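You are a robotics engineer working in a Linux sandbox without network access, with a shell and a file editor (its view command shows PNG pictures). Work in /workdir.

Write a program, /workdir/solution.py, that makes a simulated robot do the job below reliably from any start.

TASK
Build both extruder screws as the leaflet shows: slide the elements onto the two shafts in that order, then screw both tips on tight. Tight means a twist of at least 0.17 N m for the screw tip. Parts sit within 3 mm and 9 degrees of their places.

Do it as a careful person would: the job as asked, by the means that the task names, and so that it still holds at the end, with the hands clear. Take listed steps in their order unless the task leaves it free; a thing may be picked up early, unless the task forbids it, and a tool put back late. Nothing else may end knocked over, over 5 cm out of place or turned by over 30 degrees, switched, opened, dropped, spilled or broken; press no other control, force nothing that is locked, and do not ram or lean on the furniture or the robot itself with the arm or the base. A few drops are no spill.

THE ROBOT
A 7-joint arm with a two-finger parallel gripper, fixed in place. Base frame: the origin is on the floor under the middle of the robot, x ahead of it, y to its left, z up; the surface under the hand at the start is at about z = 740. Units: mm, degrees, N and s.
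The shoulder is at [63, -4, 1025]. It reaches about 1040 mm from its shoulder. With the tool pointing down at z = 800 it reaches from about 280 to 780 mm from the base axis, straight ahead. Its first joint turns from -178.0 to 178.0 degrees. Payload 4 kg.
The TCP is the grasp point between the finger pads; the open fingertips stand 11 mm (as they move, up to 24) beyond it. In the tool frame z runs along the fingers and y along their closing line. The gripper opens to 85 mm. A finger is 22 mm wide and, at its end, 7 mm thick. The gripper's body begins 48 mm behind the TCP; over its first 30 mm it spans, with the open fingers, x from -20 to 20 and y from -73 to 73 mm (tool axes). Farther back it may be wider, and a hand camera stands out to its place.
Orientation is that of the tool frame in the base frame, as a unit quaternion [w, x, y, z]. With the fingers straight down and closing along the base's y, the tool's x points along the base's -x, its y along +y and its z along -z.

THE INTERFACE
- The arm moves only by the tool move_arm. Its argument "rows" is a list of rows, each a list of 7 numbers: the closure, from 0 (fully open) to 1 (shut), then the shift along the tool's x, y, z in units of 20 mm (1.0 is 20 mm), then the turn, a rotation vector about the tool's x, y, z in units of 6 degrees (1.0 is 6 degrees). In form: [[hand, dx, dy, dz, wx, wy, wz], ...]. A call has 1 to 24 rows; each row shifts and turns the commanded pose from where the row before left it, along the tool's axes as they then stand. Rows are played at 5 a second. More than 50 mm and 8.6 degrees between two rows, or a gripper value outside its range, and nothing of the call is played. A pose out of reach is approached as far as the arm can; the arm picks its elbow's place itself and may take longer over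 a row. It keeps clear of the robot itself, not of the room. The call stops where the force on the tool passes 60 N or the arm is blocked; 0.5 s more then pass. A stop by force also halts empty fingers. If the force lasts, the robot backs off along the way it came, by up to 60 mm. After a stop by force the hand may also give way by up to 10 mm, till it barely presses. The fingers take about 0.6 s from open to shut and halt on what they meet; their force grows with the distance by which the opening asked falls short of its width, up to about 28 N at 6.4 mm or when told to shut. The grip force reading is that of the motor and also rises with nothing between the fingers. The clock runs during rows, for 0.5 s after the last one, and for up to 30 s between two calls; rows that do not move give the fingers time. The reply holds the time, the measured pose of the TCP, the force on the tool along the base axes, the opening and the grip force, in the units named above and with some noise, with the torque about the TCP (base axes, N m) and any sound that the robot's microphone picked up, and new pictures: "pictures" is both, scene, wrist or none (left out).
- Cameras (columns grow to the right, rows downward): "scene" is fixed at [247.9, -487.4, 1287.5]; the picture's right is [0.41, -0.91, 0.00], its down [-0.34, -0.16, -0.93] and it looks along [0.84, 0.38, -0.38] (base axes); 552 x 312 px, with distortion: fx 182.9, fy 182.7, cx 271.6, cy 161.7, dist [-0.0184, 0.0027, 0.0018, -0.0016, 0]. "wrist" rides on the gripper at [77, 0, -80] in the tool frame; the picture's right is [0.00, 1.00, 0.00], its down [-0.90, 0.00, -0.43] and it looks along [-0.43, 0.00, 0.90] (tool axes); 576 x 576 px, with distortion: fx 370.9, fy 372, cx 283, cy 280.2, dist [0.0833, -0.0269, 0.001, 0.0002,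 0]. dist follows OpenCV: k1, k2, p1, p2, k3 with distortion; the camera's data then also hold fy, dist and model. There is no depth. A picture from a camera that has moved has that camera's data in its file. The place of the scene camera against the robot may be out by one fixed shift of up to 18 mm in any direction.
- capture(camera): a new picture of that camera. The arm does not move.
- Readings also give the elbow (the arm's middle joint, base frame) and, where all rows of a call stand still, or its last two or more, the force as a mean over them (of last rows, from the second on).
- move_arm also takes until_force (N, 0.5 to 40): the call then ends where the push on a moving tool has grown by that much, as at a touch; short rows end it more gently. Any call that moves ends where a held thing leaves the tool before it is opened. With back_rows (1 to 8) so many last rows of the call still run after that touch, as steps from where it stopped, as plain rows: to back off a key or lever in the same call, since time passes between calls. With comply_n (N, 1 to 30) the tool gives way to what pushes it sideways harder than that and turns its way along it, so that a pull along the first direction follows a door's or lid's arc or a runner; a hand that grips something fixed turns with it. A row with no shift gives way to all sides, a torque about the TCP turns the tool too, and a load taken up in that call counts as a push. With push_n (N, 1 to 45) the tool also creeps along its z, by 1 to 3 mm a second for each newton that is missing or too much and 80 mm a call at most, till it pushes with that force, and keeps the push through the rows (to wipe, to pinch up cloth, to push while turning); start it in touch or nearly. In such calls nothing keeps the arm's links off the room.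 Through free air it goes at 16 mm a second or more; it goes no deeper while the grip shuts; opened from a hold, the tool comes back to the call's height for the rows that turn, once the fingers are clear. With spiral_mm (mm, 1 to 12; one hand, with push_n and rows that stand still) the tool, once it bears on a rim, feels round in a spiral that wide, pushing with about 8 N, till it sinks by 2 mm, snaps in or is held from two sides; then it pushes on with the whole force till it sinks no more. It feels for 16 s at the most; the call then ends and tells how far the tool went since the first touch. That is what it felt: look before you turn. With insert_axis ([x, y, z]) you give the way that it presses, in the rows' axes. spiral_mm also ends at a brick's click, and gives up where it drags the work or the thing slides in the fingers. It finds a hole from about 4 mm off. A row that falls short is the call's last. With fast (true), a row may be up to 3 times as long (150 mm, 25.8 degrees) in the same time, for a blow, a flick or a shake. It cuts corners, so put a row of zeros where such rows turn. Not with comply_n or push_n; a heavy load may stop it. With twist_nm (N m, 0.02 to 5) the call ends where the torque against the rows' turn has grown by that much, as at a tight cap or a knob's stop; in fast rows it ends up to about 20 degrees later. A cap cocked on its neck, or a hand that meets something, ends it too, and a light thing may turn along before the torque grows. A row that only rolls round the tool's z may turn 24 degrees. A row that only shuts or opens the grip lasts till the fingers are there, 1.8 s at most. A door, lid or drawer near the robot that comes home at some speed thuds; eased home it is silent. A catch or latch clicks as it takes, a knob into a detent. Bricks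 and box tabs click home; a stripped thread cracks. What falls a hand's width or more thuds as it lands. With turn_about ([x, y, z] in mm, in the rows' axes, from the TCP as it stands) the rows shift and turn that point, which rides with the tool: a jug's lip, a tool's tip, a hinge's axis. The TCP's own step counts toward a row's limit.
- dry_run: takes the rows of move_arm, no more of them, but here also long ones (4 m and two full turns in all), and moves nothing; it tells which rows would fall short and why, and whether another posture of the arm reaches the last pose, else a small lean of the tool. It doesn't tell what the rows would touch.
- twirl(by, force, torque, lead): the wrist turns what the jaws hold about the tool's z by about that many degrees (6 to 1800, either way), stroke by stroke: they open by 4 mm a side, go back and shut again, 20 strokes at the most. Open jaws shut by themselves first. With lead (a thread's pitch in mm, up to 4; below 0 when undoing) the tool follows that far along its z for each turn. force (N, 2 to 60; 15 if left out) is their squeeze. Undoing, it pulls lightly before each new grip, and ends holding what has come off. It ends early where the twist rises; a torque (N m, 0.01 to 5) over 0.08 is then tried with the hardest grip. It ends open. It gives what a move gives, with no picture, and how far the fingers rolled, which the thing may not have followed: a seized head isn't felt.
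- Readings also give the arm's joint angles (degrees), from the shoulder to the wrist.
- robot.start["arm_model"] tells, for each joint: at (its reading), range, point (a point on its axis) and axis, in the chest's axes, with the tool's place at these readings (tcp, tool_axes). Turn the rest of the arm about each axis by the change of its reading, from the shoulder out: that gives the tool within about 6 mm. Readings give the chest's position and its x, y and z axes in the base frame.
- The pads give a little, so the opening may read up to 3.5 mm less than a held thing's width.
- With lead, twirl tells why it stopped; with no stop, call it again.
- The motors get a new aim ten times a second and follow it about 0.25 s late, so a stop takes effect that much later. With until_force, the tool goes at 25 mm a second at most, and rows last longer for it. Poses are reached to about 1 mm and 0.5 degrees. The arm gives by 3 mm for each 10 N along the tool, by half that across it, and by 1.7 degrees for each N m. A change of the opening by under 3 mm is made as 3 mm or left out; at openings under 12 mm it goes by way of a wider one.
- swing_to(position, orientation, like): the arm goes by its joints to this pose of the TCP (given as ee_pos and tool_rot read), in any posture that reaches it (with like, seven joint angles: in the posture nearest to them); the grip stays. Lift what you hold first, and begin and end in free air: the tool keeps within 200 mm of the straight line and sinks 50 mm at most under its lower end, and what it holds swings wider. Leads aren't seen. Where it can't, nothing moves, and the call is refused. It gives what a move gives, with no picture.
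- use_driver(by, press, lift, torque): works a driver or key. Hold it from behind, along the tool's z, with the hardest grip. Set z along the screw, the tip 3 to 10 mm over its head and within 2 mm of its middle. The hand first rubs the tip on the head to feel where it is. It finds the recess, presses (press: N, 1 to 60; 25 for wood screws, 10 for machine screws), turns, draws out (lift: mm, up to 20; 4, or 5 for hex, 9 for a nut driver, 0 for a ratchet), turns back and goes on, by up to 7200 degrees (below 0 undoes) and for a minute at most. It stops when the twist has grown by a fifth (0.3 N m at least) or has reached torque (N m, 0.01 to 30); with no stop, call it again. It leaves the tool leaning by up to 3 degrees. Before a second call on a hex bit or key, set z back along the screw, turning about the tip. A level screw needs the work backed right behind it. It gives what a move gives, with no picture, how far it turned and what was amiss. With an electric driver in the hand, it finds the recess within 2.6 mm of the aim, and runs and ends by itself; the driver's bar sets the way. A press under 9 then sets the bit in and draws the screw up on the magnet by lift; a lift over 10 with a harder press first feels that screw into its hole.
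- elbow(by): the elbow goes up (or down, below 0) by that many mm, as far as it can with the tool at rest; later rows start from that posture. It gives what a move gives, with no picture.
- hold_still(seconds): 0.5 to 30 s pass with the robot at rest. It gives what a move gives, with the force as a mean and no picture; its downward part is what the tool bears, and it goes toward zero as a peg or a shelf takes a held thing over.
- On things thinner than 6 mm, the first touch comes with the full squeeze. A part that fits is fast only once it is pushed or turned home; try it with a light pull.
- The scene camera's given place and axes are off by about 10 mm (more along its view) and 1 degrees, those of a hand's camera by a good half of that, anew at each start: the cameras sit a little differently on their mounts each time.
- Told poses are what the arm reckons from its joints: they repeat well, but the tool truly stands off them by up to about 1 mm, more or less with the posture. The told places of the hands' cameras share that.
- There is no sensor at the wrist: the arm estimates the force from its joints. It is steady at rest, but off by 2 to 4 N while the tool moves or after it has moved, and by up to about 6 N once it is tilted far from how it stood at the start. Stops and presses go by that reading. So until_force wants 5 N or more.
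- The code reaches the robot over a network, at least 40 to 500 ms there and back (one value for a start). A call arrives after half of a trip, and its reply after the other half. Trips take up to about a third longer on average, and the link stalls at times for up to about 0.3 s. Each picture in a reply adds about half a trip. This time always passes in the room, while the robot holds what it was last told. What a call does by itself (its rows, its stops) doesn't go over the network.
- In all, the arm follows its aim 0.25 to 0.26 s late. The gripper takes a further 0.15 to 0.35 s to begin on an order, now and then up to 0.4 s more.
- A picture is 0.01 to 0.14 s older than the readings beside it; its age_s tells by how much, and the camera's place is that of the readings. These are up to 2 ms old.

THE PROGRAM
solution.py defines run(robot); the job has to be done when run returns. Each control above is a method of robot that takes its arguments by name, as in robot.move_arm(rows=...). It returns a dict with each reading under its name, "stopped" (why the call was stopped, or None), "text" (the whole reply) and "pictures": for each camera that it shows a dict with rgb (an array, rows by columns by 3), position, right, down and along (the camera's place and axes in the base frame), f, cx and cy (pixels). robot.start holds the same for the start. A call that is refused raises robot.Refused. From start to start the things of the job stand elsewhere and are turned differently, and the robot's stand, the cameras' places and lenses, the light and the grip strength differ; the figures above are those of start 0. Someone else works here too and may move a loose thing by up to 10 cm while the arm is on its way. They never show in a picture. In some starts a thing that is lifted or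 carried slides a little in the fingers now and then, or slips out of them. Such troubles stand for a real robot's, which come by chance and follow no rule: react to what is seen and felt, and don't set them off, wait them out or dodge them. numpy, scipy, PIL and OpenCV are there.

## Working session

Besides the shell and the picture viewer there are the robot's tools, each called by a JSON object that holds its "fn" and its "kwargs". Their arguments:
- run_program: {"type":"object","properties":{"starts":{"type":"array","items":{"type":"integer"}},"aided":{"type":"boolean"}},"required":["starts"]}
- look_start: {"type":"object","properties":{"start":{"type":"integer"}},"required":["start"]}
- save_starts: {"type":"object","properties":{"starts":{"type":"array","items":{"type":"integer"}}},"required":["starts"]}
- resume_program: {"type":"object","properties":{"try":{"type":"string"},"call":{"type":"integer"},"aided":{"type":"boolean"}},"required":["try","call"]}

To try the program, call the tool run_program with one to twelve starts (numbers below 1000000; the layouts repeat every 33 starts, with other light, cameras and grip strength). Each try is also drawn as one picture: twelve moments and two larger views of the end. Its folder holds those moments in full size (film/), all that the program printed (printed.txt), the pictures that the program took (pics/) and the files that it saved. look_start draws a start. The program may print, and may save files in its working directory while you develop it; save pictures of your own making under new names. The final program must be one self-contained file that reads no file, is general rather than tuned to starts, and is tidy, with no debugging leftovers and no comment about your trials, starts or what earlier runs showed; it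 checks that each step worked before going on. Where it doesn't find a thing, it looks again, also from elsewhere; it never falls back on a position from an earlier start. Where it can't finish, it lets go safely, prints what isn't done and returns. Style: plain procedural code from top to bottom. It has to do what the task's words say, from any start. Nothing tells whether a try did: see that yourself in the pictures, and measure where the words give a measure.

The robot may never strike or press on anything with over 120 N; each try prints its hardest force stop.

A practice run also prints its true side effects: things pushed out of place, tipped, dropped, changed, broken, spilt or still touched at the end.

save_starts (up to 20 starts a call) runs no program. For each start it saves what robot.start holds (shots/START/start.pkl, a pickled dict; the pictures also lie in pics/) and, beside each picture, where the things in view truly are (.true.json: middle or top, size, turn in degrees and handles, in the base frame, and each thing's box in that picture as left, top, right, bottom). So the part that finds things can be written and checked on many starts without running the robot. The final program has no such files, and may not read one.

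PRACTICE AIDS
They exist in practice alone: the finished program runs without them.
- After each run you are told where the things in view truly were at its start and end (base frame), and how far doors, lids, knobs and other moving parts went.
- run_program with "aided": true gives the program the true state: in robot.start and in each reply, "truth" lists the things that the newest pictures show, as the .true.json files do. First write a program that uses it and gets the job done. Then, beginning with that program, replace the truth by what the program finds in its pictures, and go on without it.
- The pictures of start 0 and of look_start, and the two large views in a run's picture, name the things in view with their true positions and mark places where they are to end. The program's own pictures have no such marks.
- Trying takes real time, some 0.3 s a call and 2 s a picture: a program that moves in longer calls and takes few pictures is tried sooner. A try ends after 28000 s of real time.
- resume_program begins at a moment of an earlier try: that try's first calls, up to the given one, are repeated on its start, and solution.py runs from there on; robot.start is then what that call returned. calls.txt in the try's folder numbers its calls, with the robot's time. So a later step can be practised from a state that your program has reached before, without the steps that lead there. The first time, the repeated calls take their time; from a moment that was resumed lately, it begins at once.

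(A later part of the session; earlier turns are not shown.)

View /workdir/v.png

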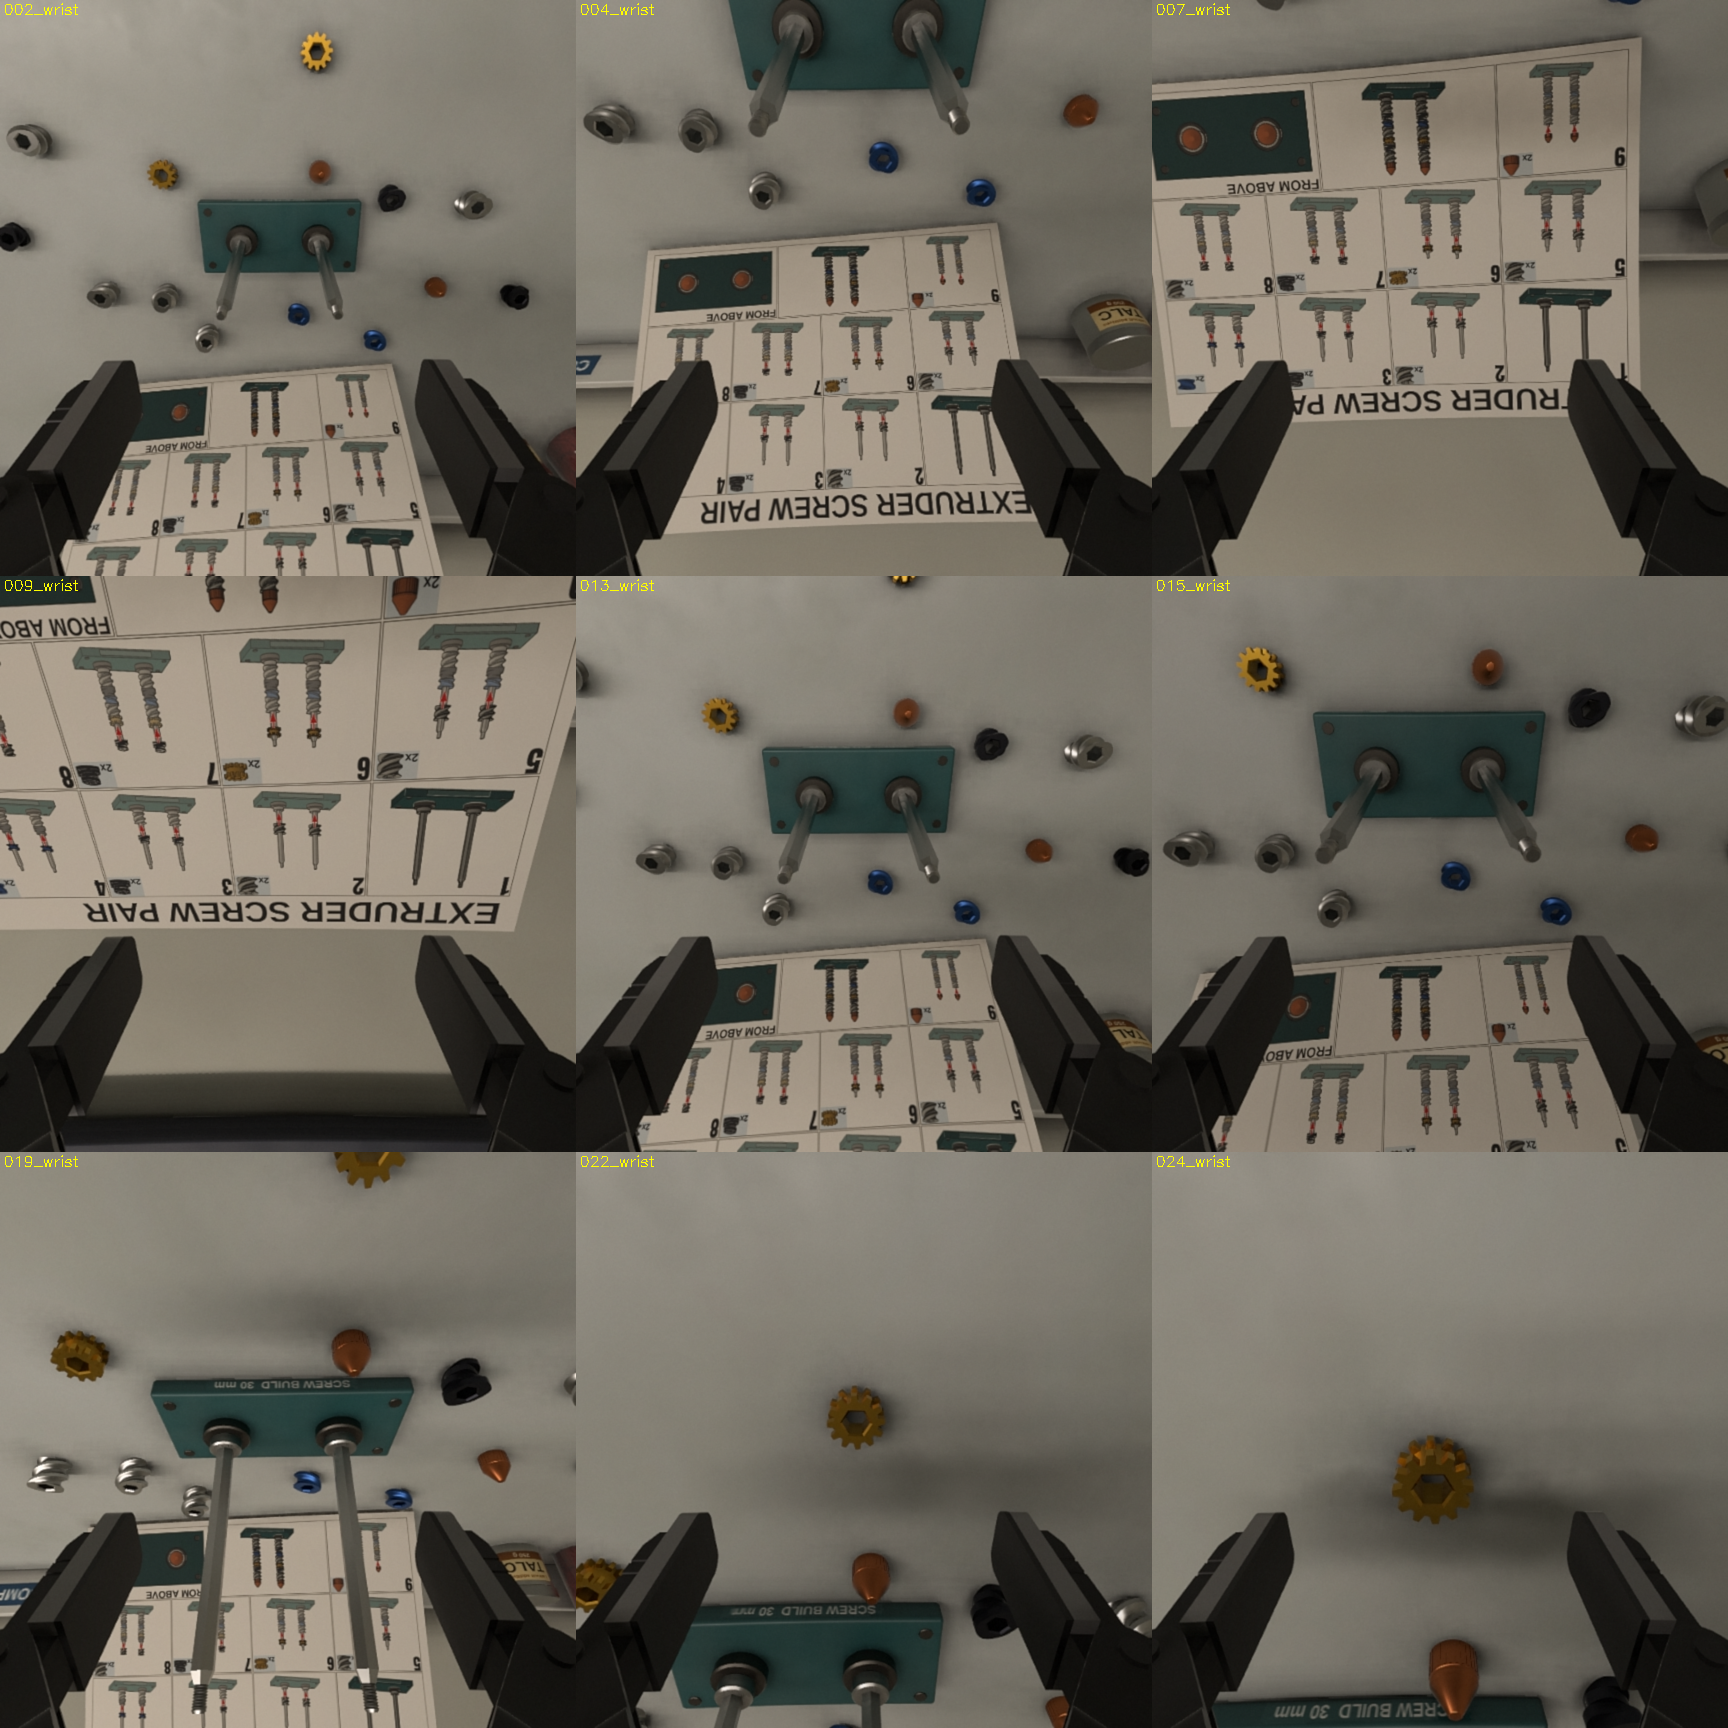

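View /workdir/v2.png

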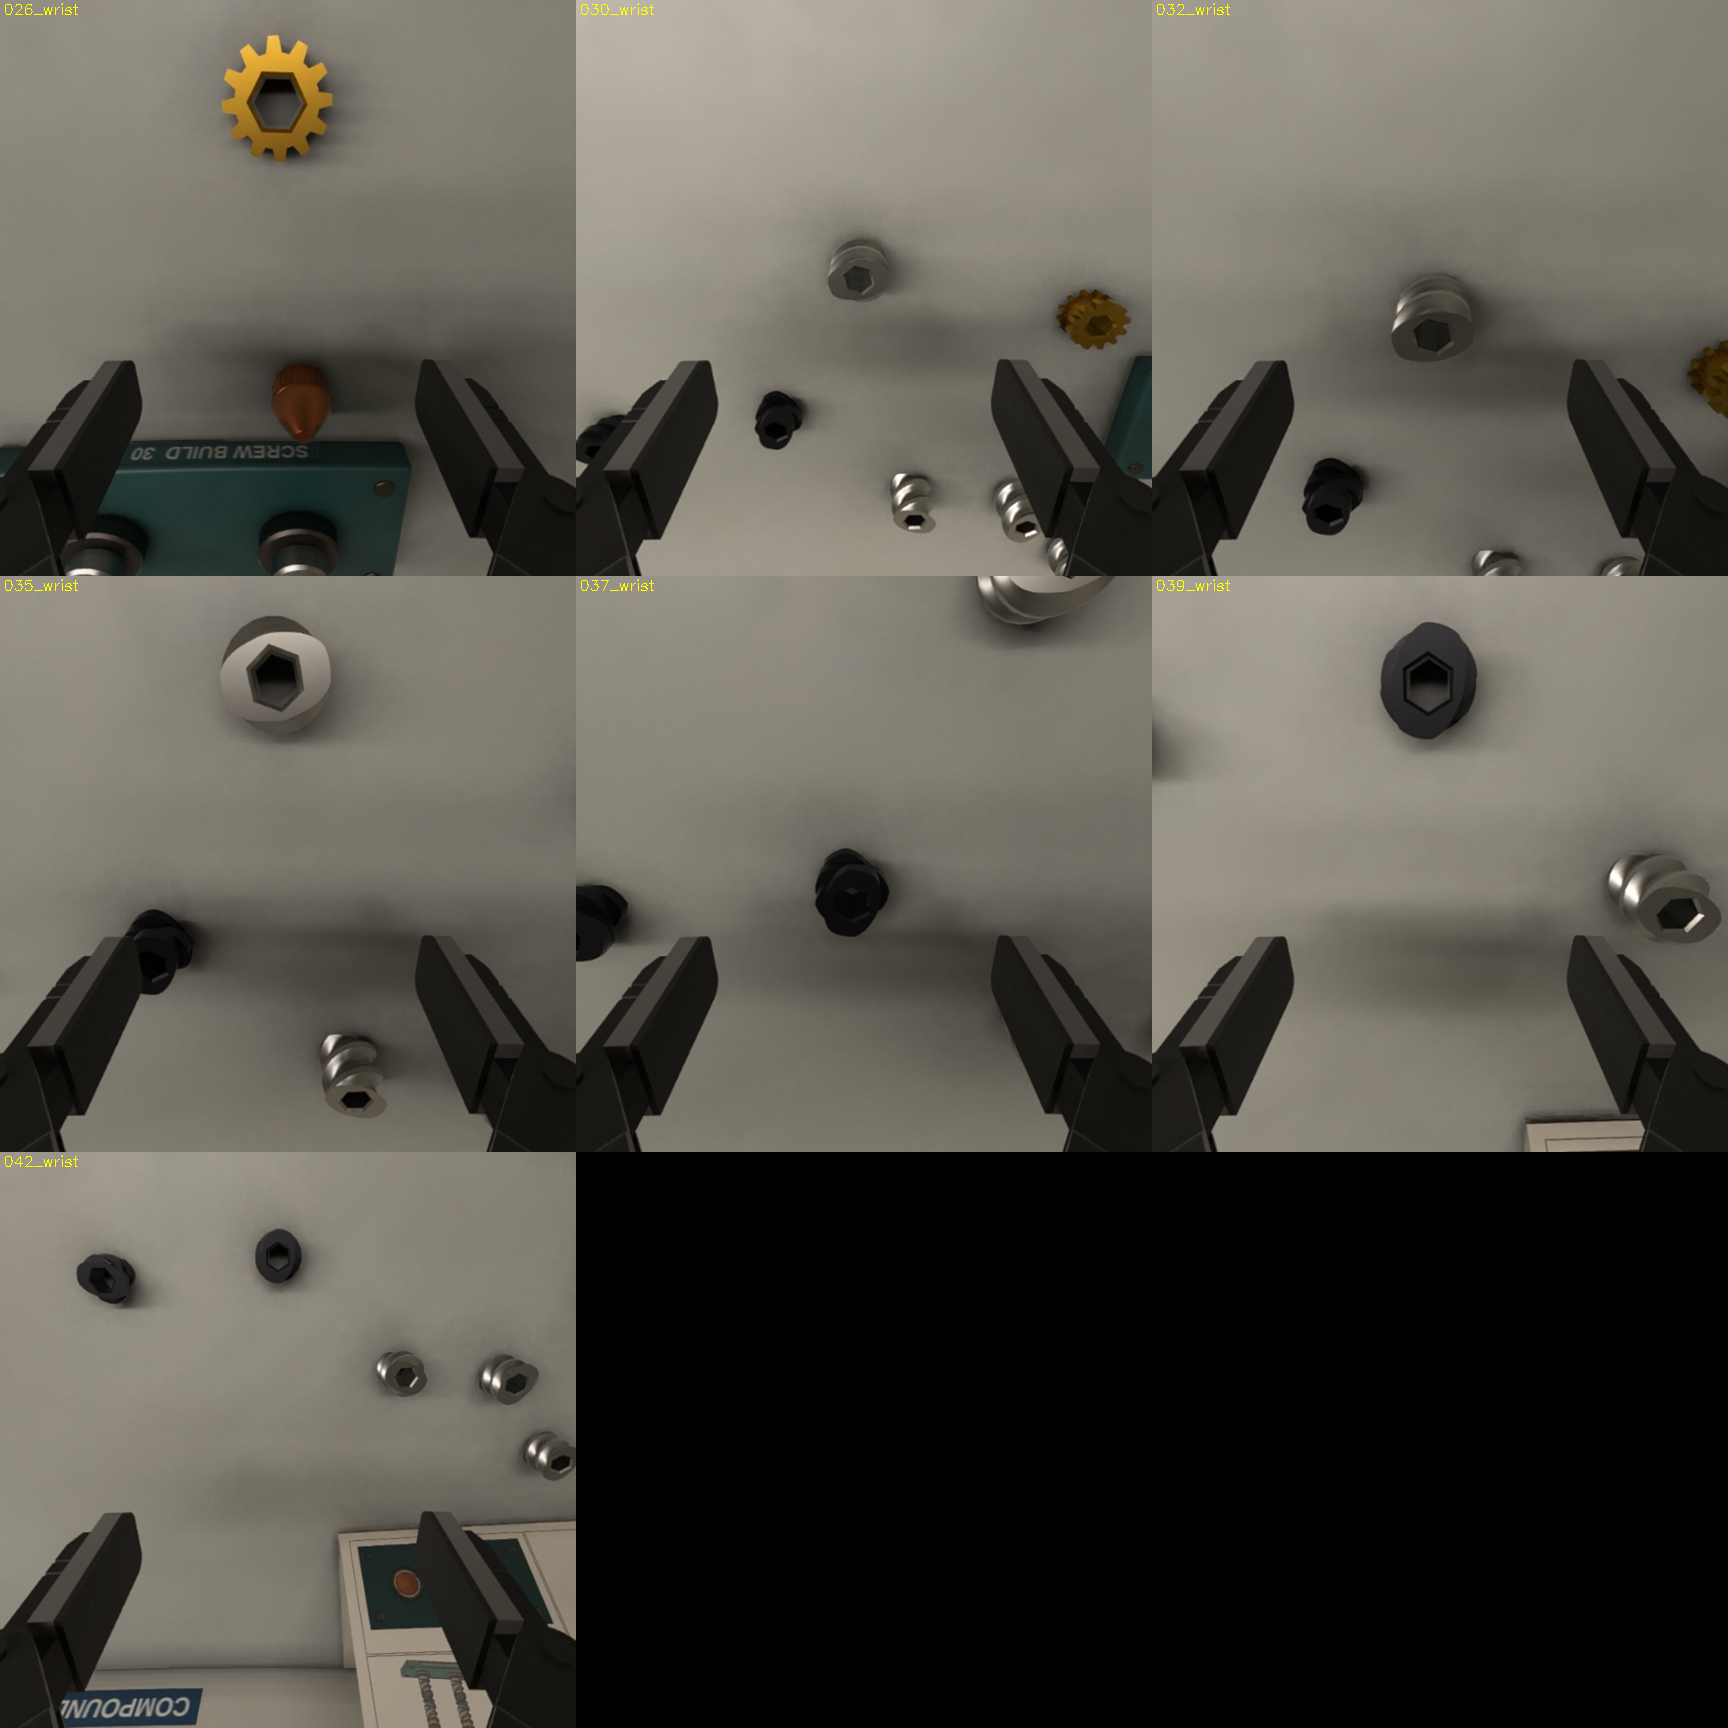

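```bash
cd /workdir; python3 -c "
import cv2,numpy as np
a=cv2.imread('runs/004_start2/pics/007_wrist.png')[20:440,0:510][::-1,::-1]
cv2.imwrite('v.png',cv2.resize(a,None,fx=3.2,fy=3.2,interpolation=cv2.INTER_CUBIC))
import json
for s in range(33):
    print(s,[ ''.join(t['name'][0] for t in json.load(open(f'shots/{s}/pics/000_{c}.true.json'))['things']) for c in ('scene','wrist')], set(t['name'] for t in json.load(open(f'shots/{s}/pics/000_scene.true.json'))['things'])-{'conveying element','kneading block','reverse element','mixing element','screw tip'})
"; python3 - <<'E'
import pickle
L=pickle.load(open('/workdir/runs/004_start2/log.pkl','rb'))
names=set()
for l in L:
    for t in l[3].get('truth',[]):
        if t['name'] not in names: names.add(t['name']); print(t)
E
```

```text
0 ['ckrcmkcckrcmkcss', 'ckrcmkcckrcmkcss'] set()
1 ['ckrcmkcckrcmkcss', 'ckrcmkcckrcmkcss'] set()
2 ['ckrcmkcckrcmkcss', 'ckrcmkcckrcmkcss'] set()
3 ['ckrcmkcckrcmkcss', 'ckrcmkcckrcmkcss'] set()
4 ['ckrcmkcckrcmkcss', 'ckrcmkcckrcmkcss'] set()
5 ['ckrcmkcckrcmkcss', 'ckrcmkcckrcmkcss'] set()
6 ['ckrcmkcckrcmkcss', 'ckrcmkcckrcmkcss'] set()
7 ['ckrcmkcckrcmkcss', 'ckrcmkcckrcmkcss'] set()
8 ['ckrcmkcckrcmkcss', 'ckrcmkcckrcmkcss'] set()
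9 ['ckrcmkcckrcmkcss', 'ckrcmkcckrcmkcss'] set()
10 ['ckrcmkcckrcmkcss', 'ckrcmkcckrcmkcss'] set()
11 ['ckrcmkcckrcmkcss', 'ckrcmkcckrcmkcss'] set()
12 ['ckrcmkcckrcmkcss', 'ckrcmkcckrcmkcss'] set()
13 ['ckrcmkcckrcmkcss', 'ckrcmkcckrcmkcss'] set()
14 ['ckrcmcckrcmkcss', 'ckrcmcckrcmkcss'] set()
15 ['ckrcmkcckrcmkcss', 'ckrcmkcckrcmkcss'] set()
16 ['ckrcmkcckrcmkcss', 'ckrcmkcckrcmkcss'] set()
17 ['ckrcmkcckrcmkcss', 'ckrcmkcckrcmkcss'] set()
18 ['ckrcmkcckrcmkcss', 'ckrcmkcckrcmkcss'] set()
19 ['ckrcmkcckrcmkcss', 'ckrcmkcckrcmkcss'] set()
20 ['ckrcmkcckrcmkcss', 'ckrcmkcckrcmkcss'] set()
21 ['ckrckcckrcmkcss', 'ckrckcckrcmkcss'] set()
22 ['ckrcmkcckrcmkcss', 'ckrcmkcckrcmkcss'] set()
23 ['ckrcmkcckrcmkcss', 'ckrcmkcckrcmkcss'] set()
24 ['ckrcmkcckrcmkcss', 'ckrcmkcckrcmkcss'] set()
25 ['ckrcmkcckrcmkcss', 'ckrcmkcckrcmkcss'] set()
26 ['ckrcmkcckrcmkcss', 'ckrcmkcckrcmkcss'] set()
27 ['ckrcmkcckrcmkcss', 'ckrcmkcckrcmkcss'] set()
28 ['ckrcmkcckrcmkcss', 'ckrcmkcckrcmkcss'] set()
29 ['ckrcmkcckrcmkcss', 'ckrcmkcckrcmkcss'] set()
30 ['ckrcmkcckrcmkcss', 'ckrcmkcckrcmkcss'] set()
31 ['ckrcmkcckrcmkcss', 'ckrcmkcckrcmkcss'] set()
32 ['ckrcmkcckrcmkcss', 'ckrcmkcckrcmkcss'] set()
{'name': 'conveying element', 'centre': [552.0, 171.0, 753.0], 'size': [29.0, 29.0, 26.0], 'yaw': 109.0, 'tilt': 0, 'foot_top_z': [740.0, 766.0]}
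{'name': 'kneading block', 'centre': [544.0, 78.0, 750.0], 'size': [29.0, 29.0, 20.0], 'yaw': 169.0, 'tilt': 0, 'foot_top_z': [740.0, 760.0]}
{'name': 'reverse element', 'centre': [743.0, 81.0, 747.0], 'size': [29.0, 29.0, 14.0], 'yaw': 58.0, 'tilt': 0, 'foot_top_z': [740.0, 754.0]}
{'name': 'mixing element', 'centre': [401.0, -13.0, 748.0], 'size': [29.0, 29.0, 16.0], 'yaw': 118.0, 'tilt': 0, 'foot_top_z': [740.0, 756.0]}
{'name': 'screw tip', 'centre': [660.0, 151.0, 754.0], 'size': [24.0, 24.0, 28.0], 'yaw': 133.0, 'tilt': 0, 'foot_top_z': [740.0, 768.0]}
```

View /workdir/v.png

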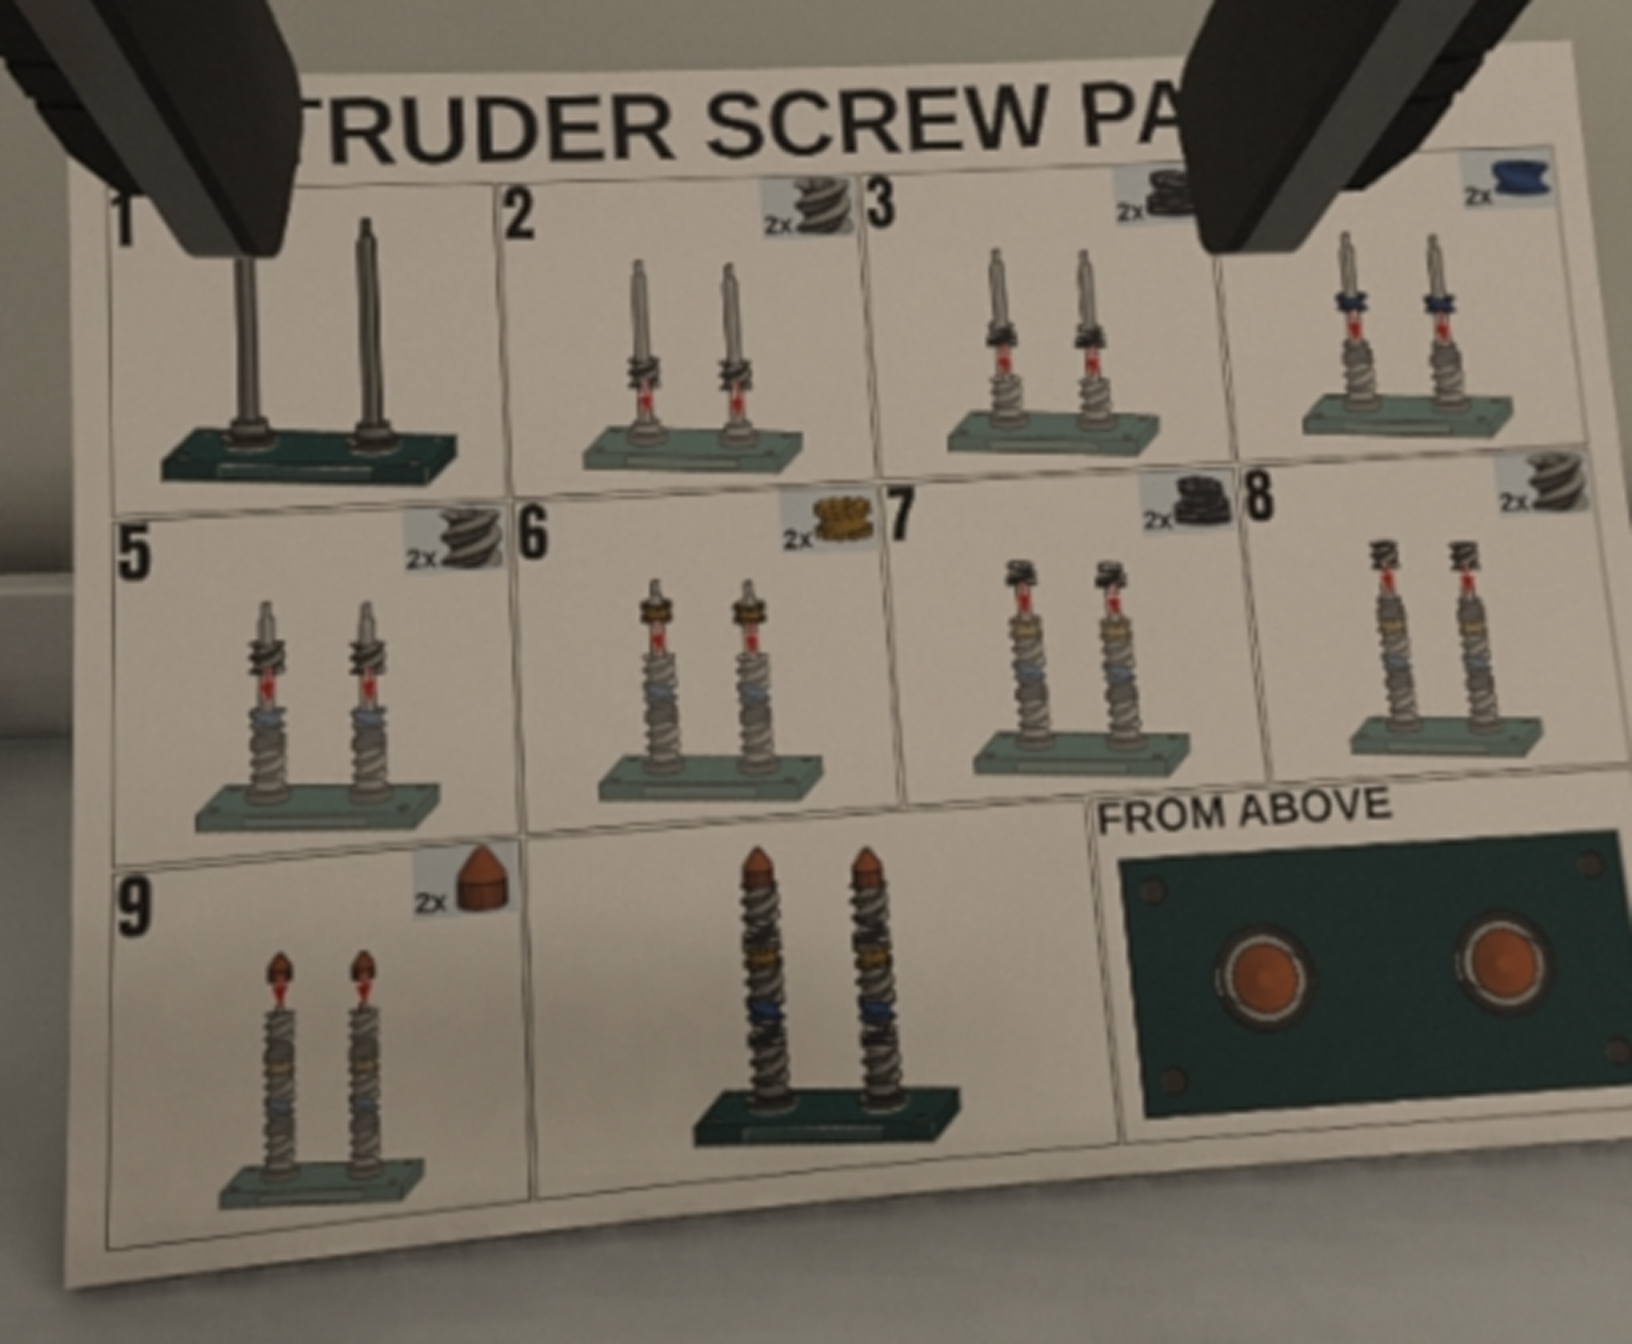

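```bash
cd /workdir; python3 -c "
import cv2,numpy as np,glob
for f in sorted(glob.glob('runs/004_start2/film/*'))[:2]+['runs/004_start2/film.png']: print(f,cv2.imread(f).shape)
L=[]
for s,box in ((7,(200,0,360,120)),(11,(130,0,300,150)),(10,(160,0,320,120)),(2,(0,100,170,240)),(5,(40,0,200,130)),(17,(200,0,360,120))):
    a=cv2.imread(f'shots/{s}/pics/000_scene.png')[box[1]:box[3],box[0]:box[2]]
    a=(255*(a/255.)**0.6).astype(np.uint8)
    L.append(cv2.resize(a,(520,420),interpolation=cv2.INTER_CUBIC))
cv2.imwrite('v.png',np.vstack([np.hstack(L[:3]),np.hstack(L[3:])]))
"
```

```text
runs/004_start2/film/00_0s.png (400, 640, 3)
runs/004_start2/film/01_5s.png (400, 640, 3)
runs/004_start2/film.png (1000, 1280, 3)
```

View /workdir/v.png

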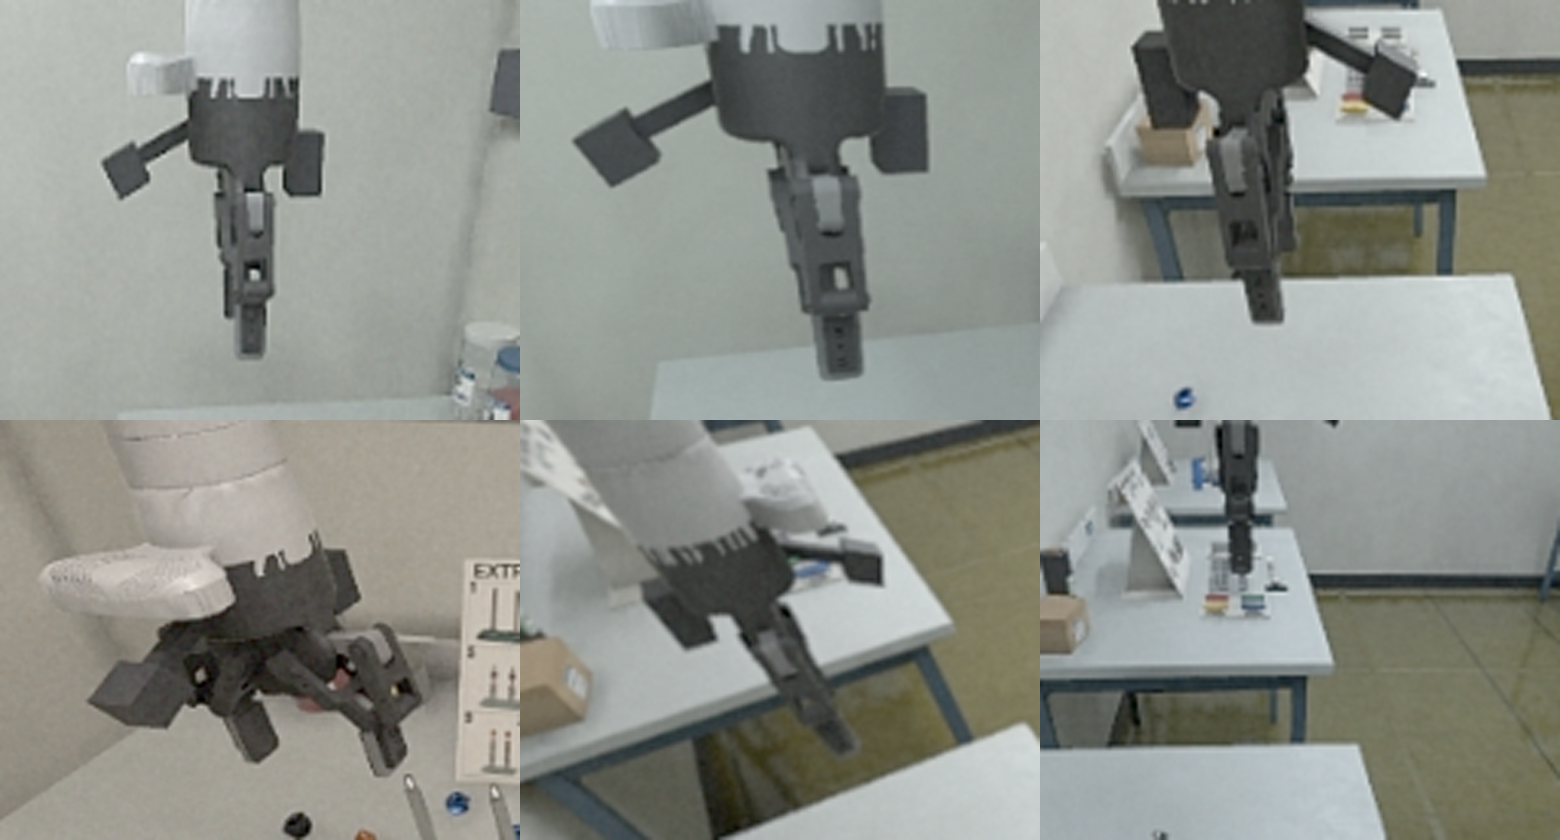

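View /workdir/runs/004_start2/film.png

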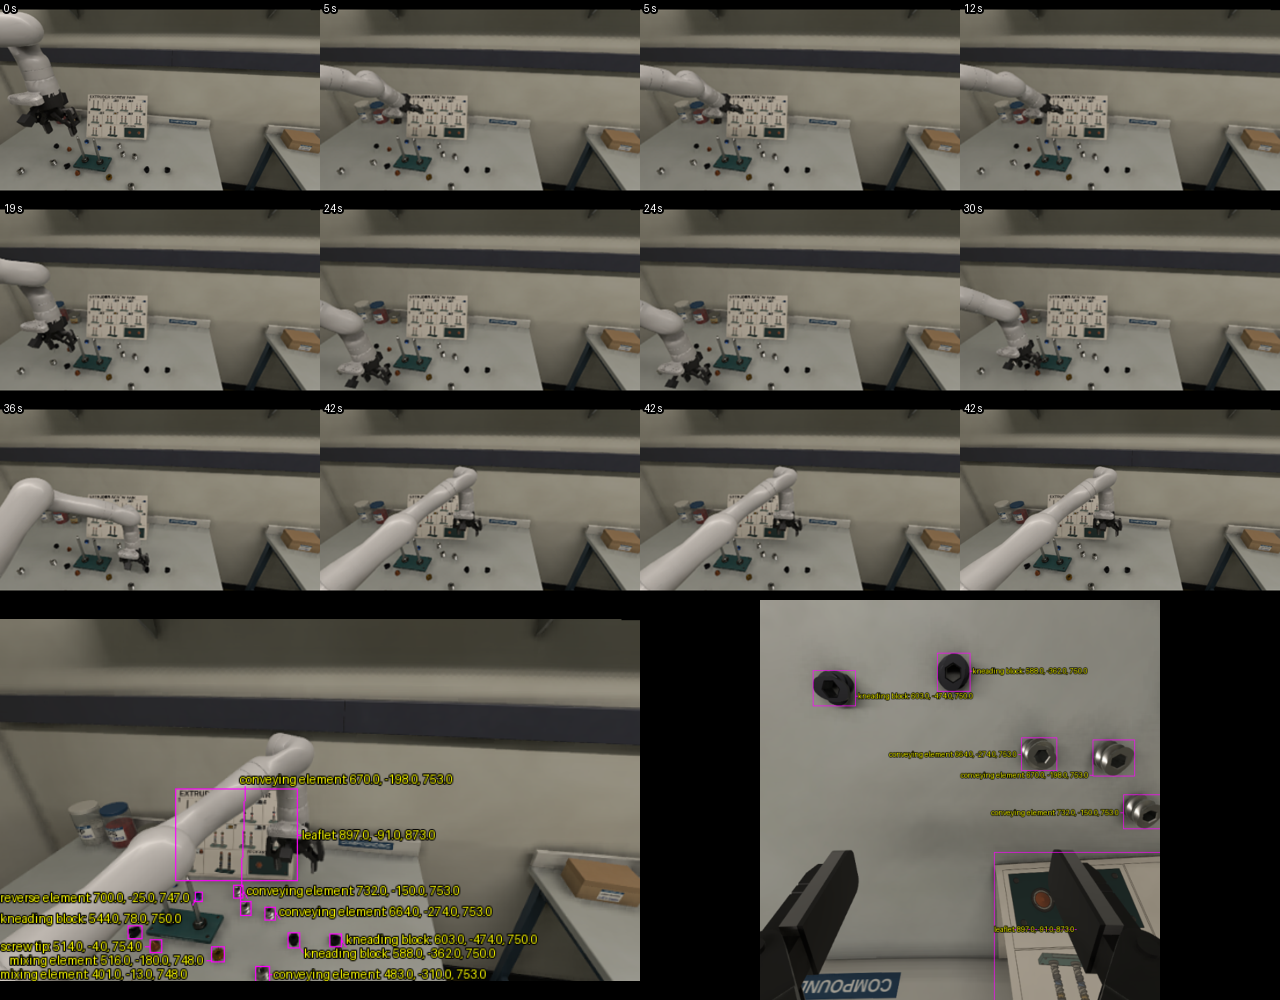

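```bash
cd /workdir; cat > dev/geo.py <<'E'
import numpy as np, cv2, pickle
from scipy.spatial.transform import Rotation as Ro
from scipy.optimize import least_squares
def quatR(q): return Ro.from_quat([q[1],q[2],q[3],q[0]]).as_matrix()
def camRp(pic,c=np.zeros(6)):
    R=np.array([pic['right'],pic['down'],pic['along']]).T
    u,_,vt=np.linalg.svd(R);R=u@vt
    return R@Ro.from_rotvec(c[3:6],degrees=True).as_matrix(), np.array(pic['position'])+R@c[:3]
def K(pic): return np.array([[pic['f'],0,pic['cx']],[0,pic['fy'],pic['cy']],[0,0,1]])
def proj(pic,P,c=np.zeros(6)):
    R,p=camRp(pic,c); q=(np.asarray(P,float)-p)@R
    x=q[...,0]/q[...,2];y=q[...,1]/q[...,2];r2=x*x+y*y
    k1,k2,p1,p2,k3=pic['dist']
    e=c[6:] if len(c)>6 else np.zeros(5)
    g=1+(k1+e[4])*r2+k2*r2*r2
    xd=x*g+2*p1*x*y+p2*(r2+2*x*x);yd=y*g+p1*(r2+2*y*y)+2*p2*x*y
    return np.stack([(pic['f']+e[0])*xd+pic['cx']+e[2],(pic['fy']+e[1])*yd+pic['cy']+e[3]],-1)
def rays(pic,uv,c=np.zeros(6)):
    R,p=camRp(pic,c)
    n=cv2.undistortPoints(np.asarray(uv,float).reshape(-1,1,2),K(pic),np.array(pic['dist'])).reshape(-1,2)
    d=np.c_[n,np.ones(len(n))]@R.T
    return p,d/np.linalg.norm(d,axis=1,keepdims=True)
def onz(pic,uv,z,c=np.zeros(6)):
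    p,d=rays(pic,uv,c); return p+d*((z-p[2])/d[:,2])[:,None]
def ortho(pic,cx,cy,z,half,res,c=np.zeros(6)):
    g=np.arange(-half,half+1e-6,res)
    X,Y=np.meshgrid(cx+g,cy+g,indexing='ij')
    uv=proj(pic,np.stack([X,Y,np.full_like(X,z)],-1),c).astype(np.float32)
    return cv2.remap(pic['rgb'],uv[...,0],uv[...,1],cv2.INTER_CUBIC)
def tri(pics,uvs,c=np.zeros(6)):
    A=np.zeros((3,3));b=np.zeros(3)
    for pic,uv in zip(pics,uvs):
        p,d=rays(pic,[uv],c);M=np.eye(3)-np.outer(d[0],d[0]);A+=M;b+=M@p
    return np.linalg.solve(A,b)
E
cat > dev/t1.py <<'E'
import sys; sys.path.insert(0,'dev')
from geo import *
L=pickle.load(open('runs/004_start2/log.pkl','rb'))
P=[l[3]['pictures']['wrist'] for l in L]
for l,p in zip(L,P): print(l[1],p['position'],p['age_s'], np.round(quatR(l[2]).T@(p['position']-l[1]),2))
# shaft tops by hand
print(tri([P[0],P[1],P[4],P[5],P[6]],[(221,315),(759-576,126),(783-576,877-576),(1325-1152,853-576),(199,1710-1152)]))
print(tri([P[0],P[1],P[4],P[5],P[6]],[(338,314),(960-576,124),(934-576,877-576),(1532-1152,853-576),(371,1708-1152)]))
print(tri([P[0],P[4],P[5],P[6]],[(208,212),(774-576,761-576),(1328-1152,727-576),(169,1406-1152)]))
print(tri([P[0],P[4],P[5],P[6]],[(351,211),(943-576,760-576),(1531-1152,726-576),(396,1403-1152)]))
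print(onz(P[9],[(277,102)],756),onz(P[12],[(275,102)],766),onz(P[14],[(276,108)],760))
print(onz(P[8],[(281,337)],756),onz(P[11],[(280,334)],766),onz(P[13],[(275,328)],760))
E
python3 dev/t1.py
```

```text
[520.7, -49.2, 1100.3] [ 444.4  -50.4 1180.6] 0.02 [ 76.46  -1.05 -80.14]
[619.3, -52.0, 1050.1] [ 520.7  -51.5 1099.6] 0.042 [ 76.31   0.14 -79.69]
[701.2, -49.4, 1021.1] [ 591.2  -49.  1032.4] 0.018 [ 76.67   0.1  -79.69]
[749.4, -50.0, 1000.4] [642.7 -50.  973.1] 0.019 [ 76.64   0.   -79.1 ]
[559.5, -51.1, 1050.3] [ 482.6  -50.7 1129.7] 0.033 [ 7.610e+01  8.000e-02 -8.017e+01]
[599.6, -49.1, 999.7] [ 523.9  -49.5 1080.5] 0.028 [ 76.18   0.24 -80.34]
[449.7, -50.1, 899.8] [344.2 -49.3 931.7] 0.048 [ 75.9    0.12 -79.92]
[401.5, -13.5, 849.9] [325.3 -13.7 929.8] 0.025 [ 76.04   0.26 -80.05]
[400.9, -12.9, 790.3] [324.6 -12.7 870.4] 0.04 [ 76.14  -0.27 -80.25]
[478.2, -12.6, 789.5] [401.9 -12.6 869.6] 0.022 [ 76.3    0.14 -80.1 ]
[482.0, -310.1, 850.9] [ 405.7 -309.6  931.3] 0.049 [ 76.46   0.19 -80.25]
[483.0, -310.0, 800.2] [ 406.9 -309.2  880.1] 0.024 [ 7.626e+01  2.000e-02 -7.975e+01]
[559.7, -309.9, 800.0] [ 483.9 -309.7  880.4] 0.032 [ 76.28   0.51 -79.94]
[588.4, -361.4, 800.3] [ 511.4 -361.7  879.9] 0.026 [ 76.36   0.17 -80.21]
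[664.8, -362.6, 800.5] [ 588.2 -362.2  880.7] 0.038 [ 76.92   0.08 -79.89]
[663.2, -361.1, 939.1] [ 586.4 -360.2 1018.8] 0.046 [ 76.32   0.11 -80.16]
[590.35644299 -95.82824564 935.10283089]
[590.37166108  -6.48993064 933.60803789]
[ 558.30120421 -135.39866451  758.48117119]
[556.78728545  30.3943649  757.28089338]
[[402.45807788 -14.6691911  756.        ]] [[ 483.89523945 -311.77758337  766.        ]] [[ 589.89474266 -364.76205583  760.        ]]
[[402.02889988 -13.88735836 756.        ]] [[ 482.55386904 -311.1400041   766.        ]] [[ 589.89544721 -364.44326417  760.        ]]
```

```bash
cd /workdir; cat > dev/lib1.py <<'E'
import numpy as np, cv2, pickle
from scipy.spatial.transform import Rotation as Ro
def Rz(d): return Ro.from_euler('z',d,degrees=True).as_matrix()
def Ry(d): return Ro.from_euler('y',d,degrees=True).as_matrix()
def RT(h,t=0): return Rz(h)@np.diag([1.,-1,-1])@Ry(t)
def pose(r):
    q=r['tool_rot']
    return np.array(r['ee_pos'],float),Ro.from_quat([q[1],q[2],q[3],q[0]]).as_matrix()
class S: pass
def ht(r):
    p,R=pose(r)
    h=np.degrees(np.arctan2(R[0,1],-R[1,1]))
    ref=r['joint angles'][6]+np.degrees(np.arctan2(p[1],p[0]-60))
    h+=360*np.round((ref-h)/360)
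    return h,np.degrees(np.arctan2(R[2,0],-R[2,2]))
def init(robot):
    S.robot=robot; S.r=robot.start; S.hand=0.; S.log=[]
def show(tag=''):
    r=S.r
    ex=[l for l in r['text'].split('\n') if l.split(':')[0] not in ('time','ee_pos','tool_rot','ft_force','ft_torque','width','gripper_force','joint angles','elbow','chest position','chest axes',"joints allow a turn about the tool's z of")]
    print(tag,'t',r['time'],r['ee_pos'],np.round(ht(r),1),'F',r['ft_force'],'T',r['ft_torque'],'w',r['width'],r['gripper_force'],np.round(r['joint angles']).astype(int),r['stopped'],ex)
def mv(rows,tag='mv',**kw):
    S.r=S.robot.move_arm(rows=rows,**kw); show(tag); return S.r
def go(p,h=None,t=None,hand=None,step=45,ang=8,still=0,**kw):
    p0,R0=pose(S.r); h0,t0=ht(S.r); p=np.array(p,float)
    if h is None:h=h0
    if t is None:t=t0
    if hand is not None:S.hand=hand
    n=int(max(1,np.ceil(np.linalg.norm(p-p0)/step),np.ceil(np.hypot(h-h0,t-t0)/ang)))
    rows=[];Rc=R0
    for i in range(1,n+1):
        Rn=RT(h0+(h-h0)*i/n,t0+(t-t0)*i/n)
        rows.append([float(S.hand),*map(float,Rc.T@(p-p0)/n/20),*map(float,Ro.from_matrix(Rc.T@Rn).as_rotvec(degrees=True)/6)])
        Rc=Rn
    rows+=[[float(S.hand),0,0,0,0,0,0]]*still
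    for i in range(0,len(rows),24):
        S.r=S.robot.move_arm(rows=rows[i:i+24],**kw)
        if S.r['stopped']: break
    show('go %s %.1f %.1f ->'%(np.round(p,1),h,t))
    return S.r
def grip(c,n=1):
    S.hand=c; return mv([[c,0,0,0,0,0,0]]*n,'grip')
def snap(tag=''):
    r=S.robot.capture(camera='wrist')
    S.log.append((tag,{k:v for k,v in S.r.items() if k not in('pictures',)},r['pictures']['wrist'],r.get('truth')))
    return r
def view(target,h,t,dist,up=10,tag=''):
    R=RT(h,t); a=np.radians(-25.5+up)
    go(np.array(target)-R@(np.array([77,0,-80])+dist*np.array([np.sin(a),0,np.cos(a)])),h,t,still=3); return snap(tag)
def save(name='log.pkl'):
    pickle.dump(S.log,open(name,'wb'))
E
cat dev/lib1.py > solution.py; cat >> solution.py <<'E'
def run(robot):
    init(robot)
    C=[590,-51,760]
    for h,t in ((-150,0),(-90,0),(-45,0),(0,0),(0,25),(45,0),(90,0),(90,25),(90,-15),(0,-15),(-90,-15),(-90,25)):
        view(C,h,t,350,tag='cal')
    for y in (-96,-6):
        view([590,y,925],-90,0,125,25.5,'top')
    for y in (-6,-96):
        view([590,y,925],0,0,125,25.5,'top')
        view([590,y,925],0,35,150,0,'top')
    go([560,-51,1000],0,35)
    go([700,-100,1000],0,35,still=3);snap('leaf')
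    go([760,-100,950],0,65,still=3);snap('leaf')
    go([790,-100,900],0,75,still=3);snap('leaf')
    go([760,-100,1000],0,65)
    go([500,-51,1000],0,35)
    go([500,-51,880],0,60,still=3);snap('side')
    go([500,-96,860],0,75,still=3);snap('side')
    go([500,-51,1000],0,35)
    save()
E
```

```text
(no output)
```

{"fn": "run_program", "kwargs": {"starts": [2]}}

```text
start 2: the program ran to its end; ended at 75 s after 50 calls; force stops 0; side effects: none; picture: runs/005_start2/film.png
truly, at the start (base frame, mm): conveying element middle [552.0, 171.0, 753.0], turned 109.0 degrees; kneading block middle [544.0, 78.0, 750.0], turned 169.0 degrees; reverse element middle [743.0, 81.0, 747.0], turned 58.0 degrees; conveying element middle [474.0, 303.0, 753.0], turned -167.0 degrees; mixing element middle [401.0, -13.0, 748.0], turned 118.0 degrees; kneading block middle [671.0, 252.0, 750.0], turned -114.0 degrees; conveying element middle [732.0, -150.0, 753.0], turned 159.0 degrees; conveying element middle [670.0, -198.0, 753.0], turned -25.0 degrees; kneading block middle [603.0, -474.0, 750.0], turned -58.0 degrees; reverse element middle [700.0, -25.0, 747.0], turned -125.0 degrees; conveying element middle [483.0, -310.0, 753.0], turned 102.0 degrees; mixing element middle [516.0, -180.0, 748.0], turned 10.0 degrees; kneading block middle [588.0, -362.0, 750.0], turned -151.0 degrees; conveying element middle [664.0, -274.0, 753.0], turned 62.0 degrees; screw tip middle [660.0, 151.0, 754.0], turned 133.0 degrees; screw tip middle [514.0, -4.0, 754.0], turned -158.0 degrees
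truly, at the end (base frame, mm): conveying element middle [552.0, 171.0, 753.0], turned 109.0 degrees; kneading block middle [544.0, 78.0, 750.0], turned 169.0 degrees; reverse element middle [743.0, 81.0, 747.0], turned 58.0 degrees; conveying element middle [474.0, 303.0, 753.0], turned -167.0 degrees; mixing element middle [401.0, -13.0, 748.0], turned 118.0 degrees; kneading block middle [671.0, 252.0, 750.0], turned -114.0 degrees; conveying element middle [732.0, -150.0, 753.0], turned 159.0 degrees; conveying element middle [670.0, -198.0, 753.0], turned -25.0 degrees; kneading block middle [603.0, -474.0, 750.0], turned -58.0 degrees; reverse element middle [700.0, -25.0, 747.0], turned -125.0 degrees; conveying element middle [483.0, -310.0, 753.0], turned 102.0 degrees; mixing element middle [516.0, -180.0, 748.0], turned 10.0 degrees; kneading block middle [588.0, -362.0, 750.0], turned -151.0 degrees; conveying element middle [664.0, -274.0, 753.0], turned 62.0 degrees; screw tip middle [660.0, 151.0, 754.0], turned 133.0 degrees; screw tip middle [514.0, -4.0, 754.0], turned -158.0 degrees
 -51.0, 1000.9] [-0.2 35.3] F [-0.7, 1.3, 0.3] T [-0.12, -0.3, -0.17] w 85.1 0.1 [-15  10  -7 116 -11  19  18] None []
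go [ 700. -100. 1000.] 0.0 35.0 -> t 59.6 [700.6, -99.9, 998.6] [-0.2 34.8] F [0.1, 3.5, 0.4] T [-0.41, 0.03, -0.35] w 85.1 0.0 [-16  28  -5  90 -10  29  19] None ['mean force: [0.29, 2.62, 0.06]']
go [ 760. -100.  950.] 0.0 65.0 -> t 62.5 [760.1, -100.3, 950.1] [ 0.1 64.9] F [-0.1, 3.6, 0.3] T [-0.22, -0.04, -0.28] w 85.1 0.1 [-37  46 -35 108  -3 -31  29] None ['mean force: [0.13, 3.47, 0.39]']
go [ 790. -100.  900.] 0.0 75.0 -> t 64.6 [794.5, -102.1, 921.6] [-0.1 76.4] F [0.8, 3.1, -3.2] T [-0.41, -0.38, -0.06] w 85.1 0.1 [-36  59 -36 106   8 -50  29] stopped in row 5: the arm was blocked; the commanded pose is now the measured one ['mean force: [1.23, 2.74, 1.08]', 'the wrist leant on something, up to 44 N', 'hardest press of base, trunk or arm so far: 37 N', 'stops so far: 1', 'stopped in row 5: the arm was blocked; the commanded pose is now the measured one']
go [ 760. -100. 1000.] 0.0 65.0 -> t 66.3 [759.2, -99.9, 998.5] [ 0.  65.3] F [0.2, 4.7, -1.3] T [-0.29, -0.24, -0.56] w 85.1 0.1 [-37  39 -35 107  -4 -25  27] None ['the wrist leant on something, up to 6 N', 'hardest press of base, trunk or arm so far: 37 N', 'stops so far: 1']
go [ 500.  -51. 1000.] 0.0 35.0 -> t 68.6 [500.4, -50.7, 1001.4] [-0.2 34.7] F [0.3, 2.1, 0.4] T [-0.15, -0.07, -0.03] w 85.1 0.1 [-39   4 -29 124 -12  19  20] None ['hardest press of base, trunk or arm so far: 37 N', 'stops so far: 1']
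go [500. -51. 880.] 0.0 60.0 -> t 70.8 [500.7, -51.1, 930.2] [ 0.3 49.4] F [1.0, 2.6, -0.5] T [-0.36, -0.06, -0.11] w 85.1 0.0 [-58  27 -57 145 -21 -32  38] None ['out of reach, approached as far as the arm can: row 3 (row 3: joint 4 at its end (1 is at the shoulder); short by 19.0 mm and 4.0 degrees)', 'hardest press of base, trunk or arm so far: 37 N', 'stops so far: 1']
go [500. -96. 860.] 0.0 75.0 -> t 72.2 [500.8, -51.3, 930.5] [ 0.2 49.4] F [1.2, 2.5, -0.3] T [-0.36, -0.01, -0.12] w 85.1 0.2 [-58  27 -57 145 -21 -32  38] None ['out of reach, approached as far as the arm can: row 1 (row 1: joint 4 at its end (1 is at the shoulder); short by 21.0 mm and 6.0 degrees)', 'hardest press of base, trunk or arm so far: 37 N', 'stops so far: 1']
go [ 500.  -51. 1000.] 0.0 35.0 -> t 74.5 [499.8, -51.0, 1000.7] [ 0.3 35.5] F [1.5, 2.0, 1.1] T [-0.26, 0.28, -0.1] w 85.1 0.0 [-34   3 -23 125 -18  18  26] None ['hardest press of base, trunk or arm so far: 37 N', 'stops so far: 1']
```

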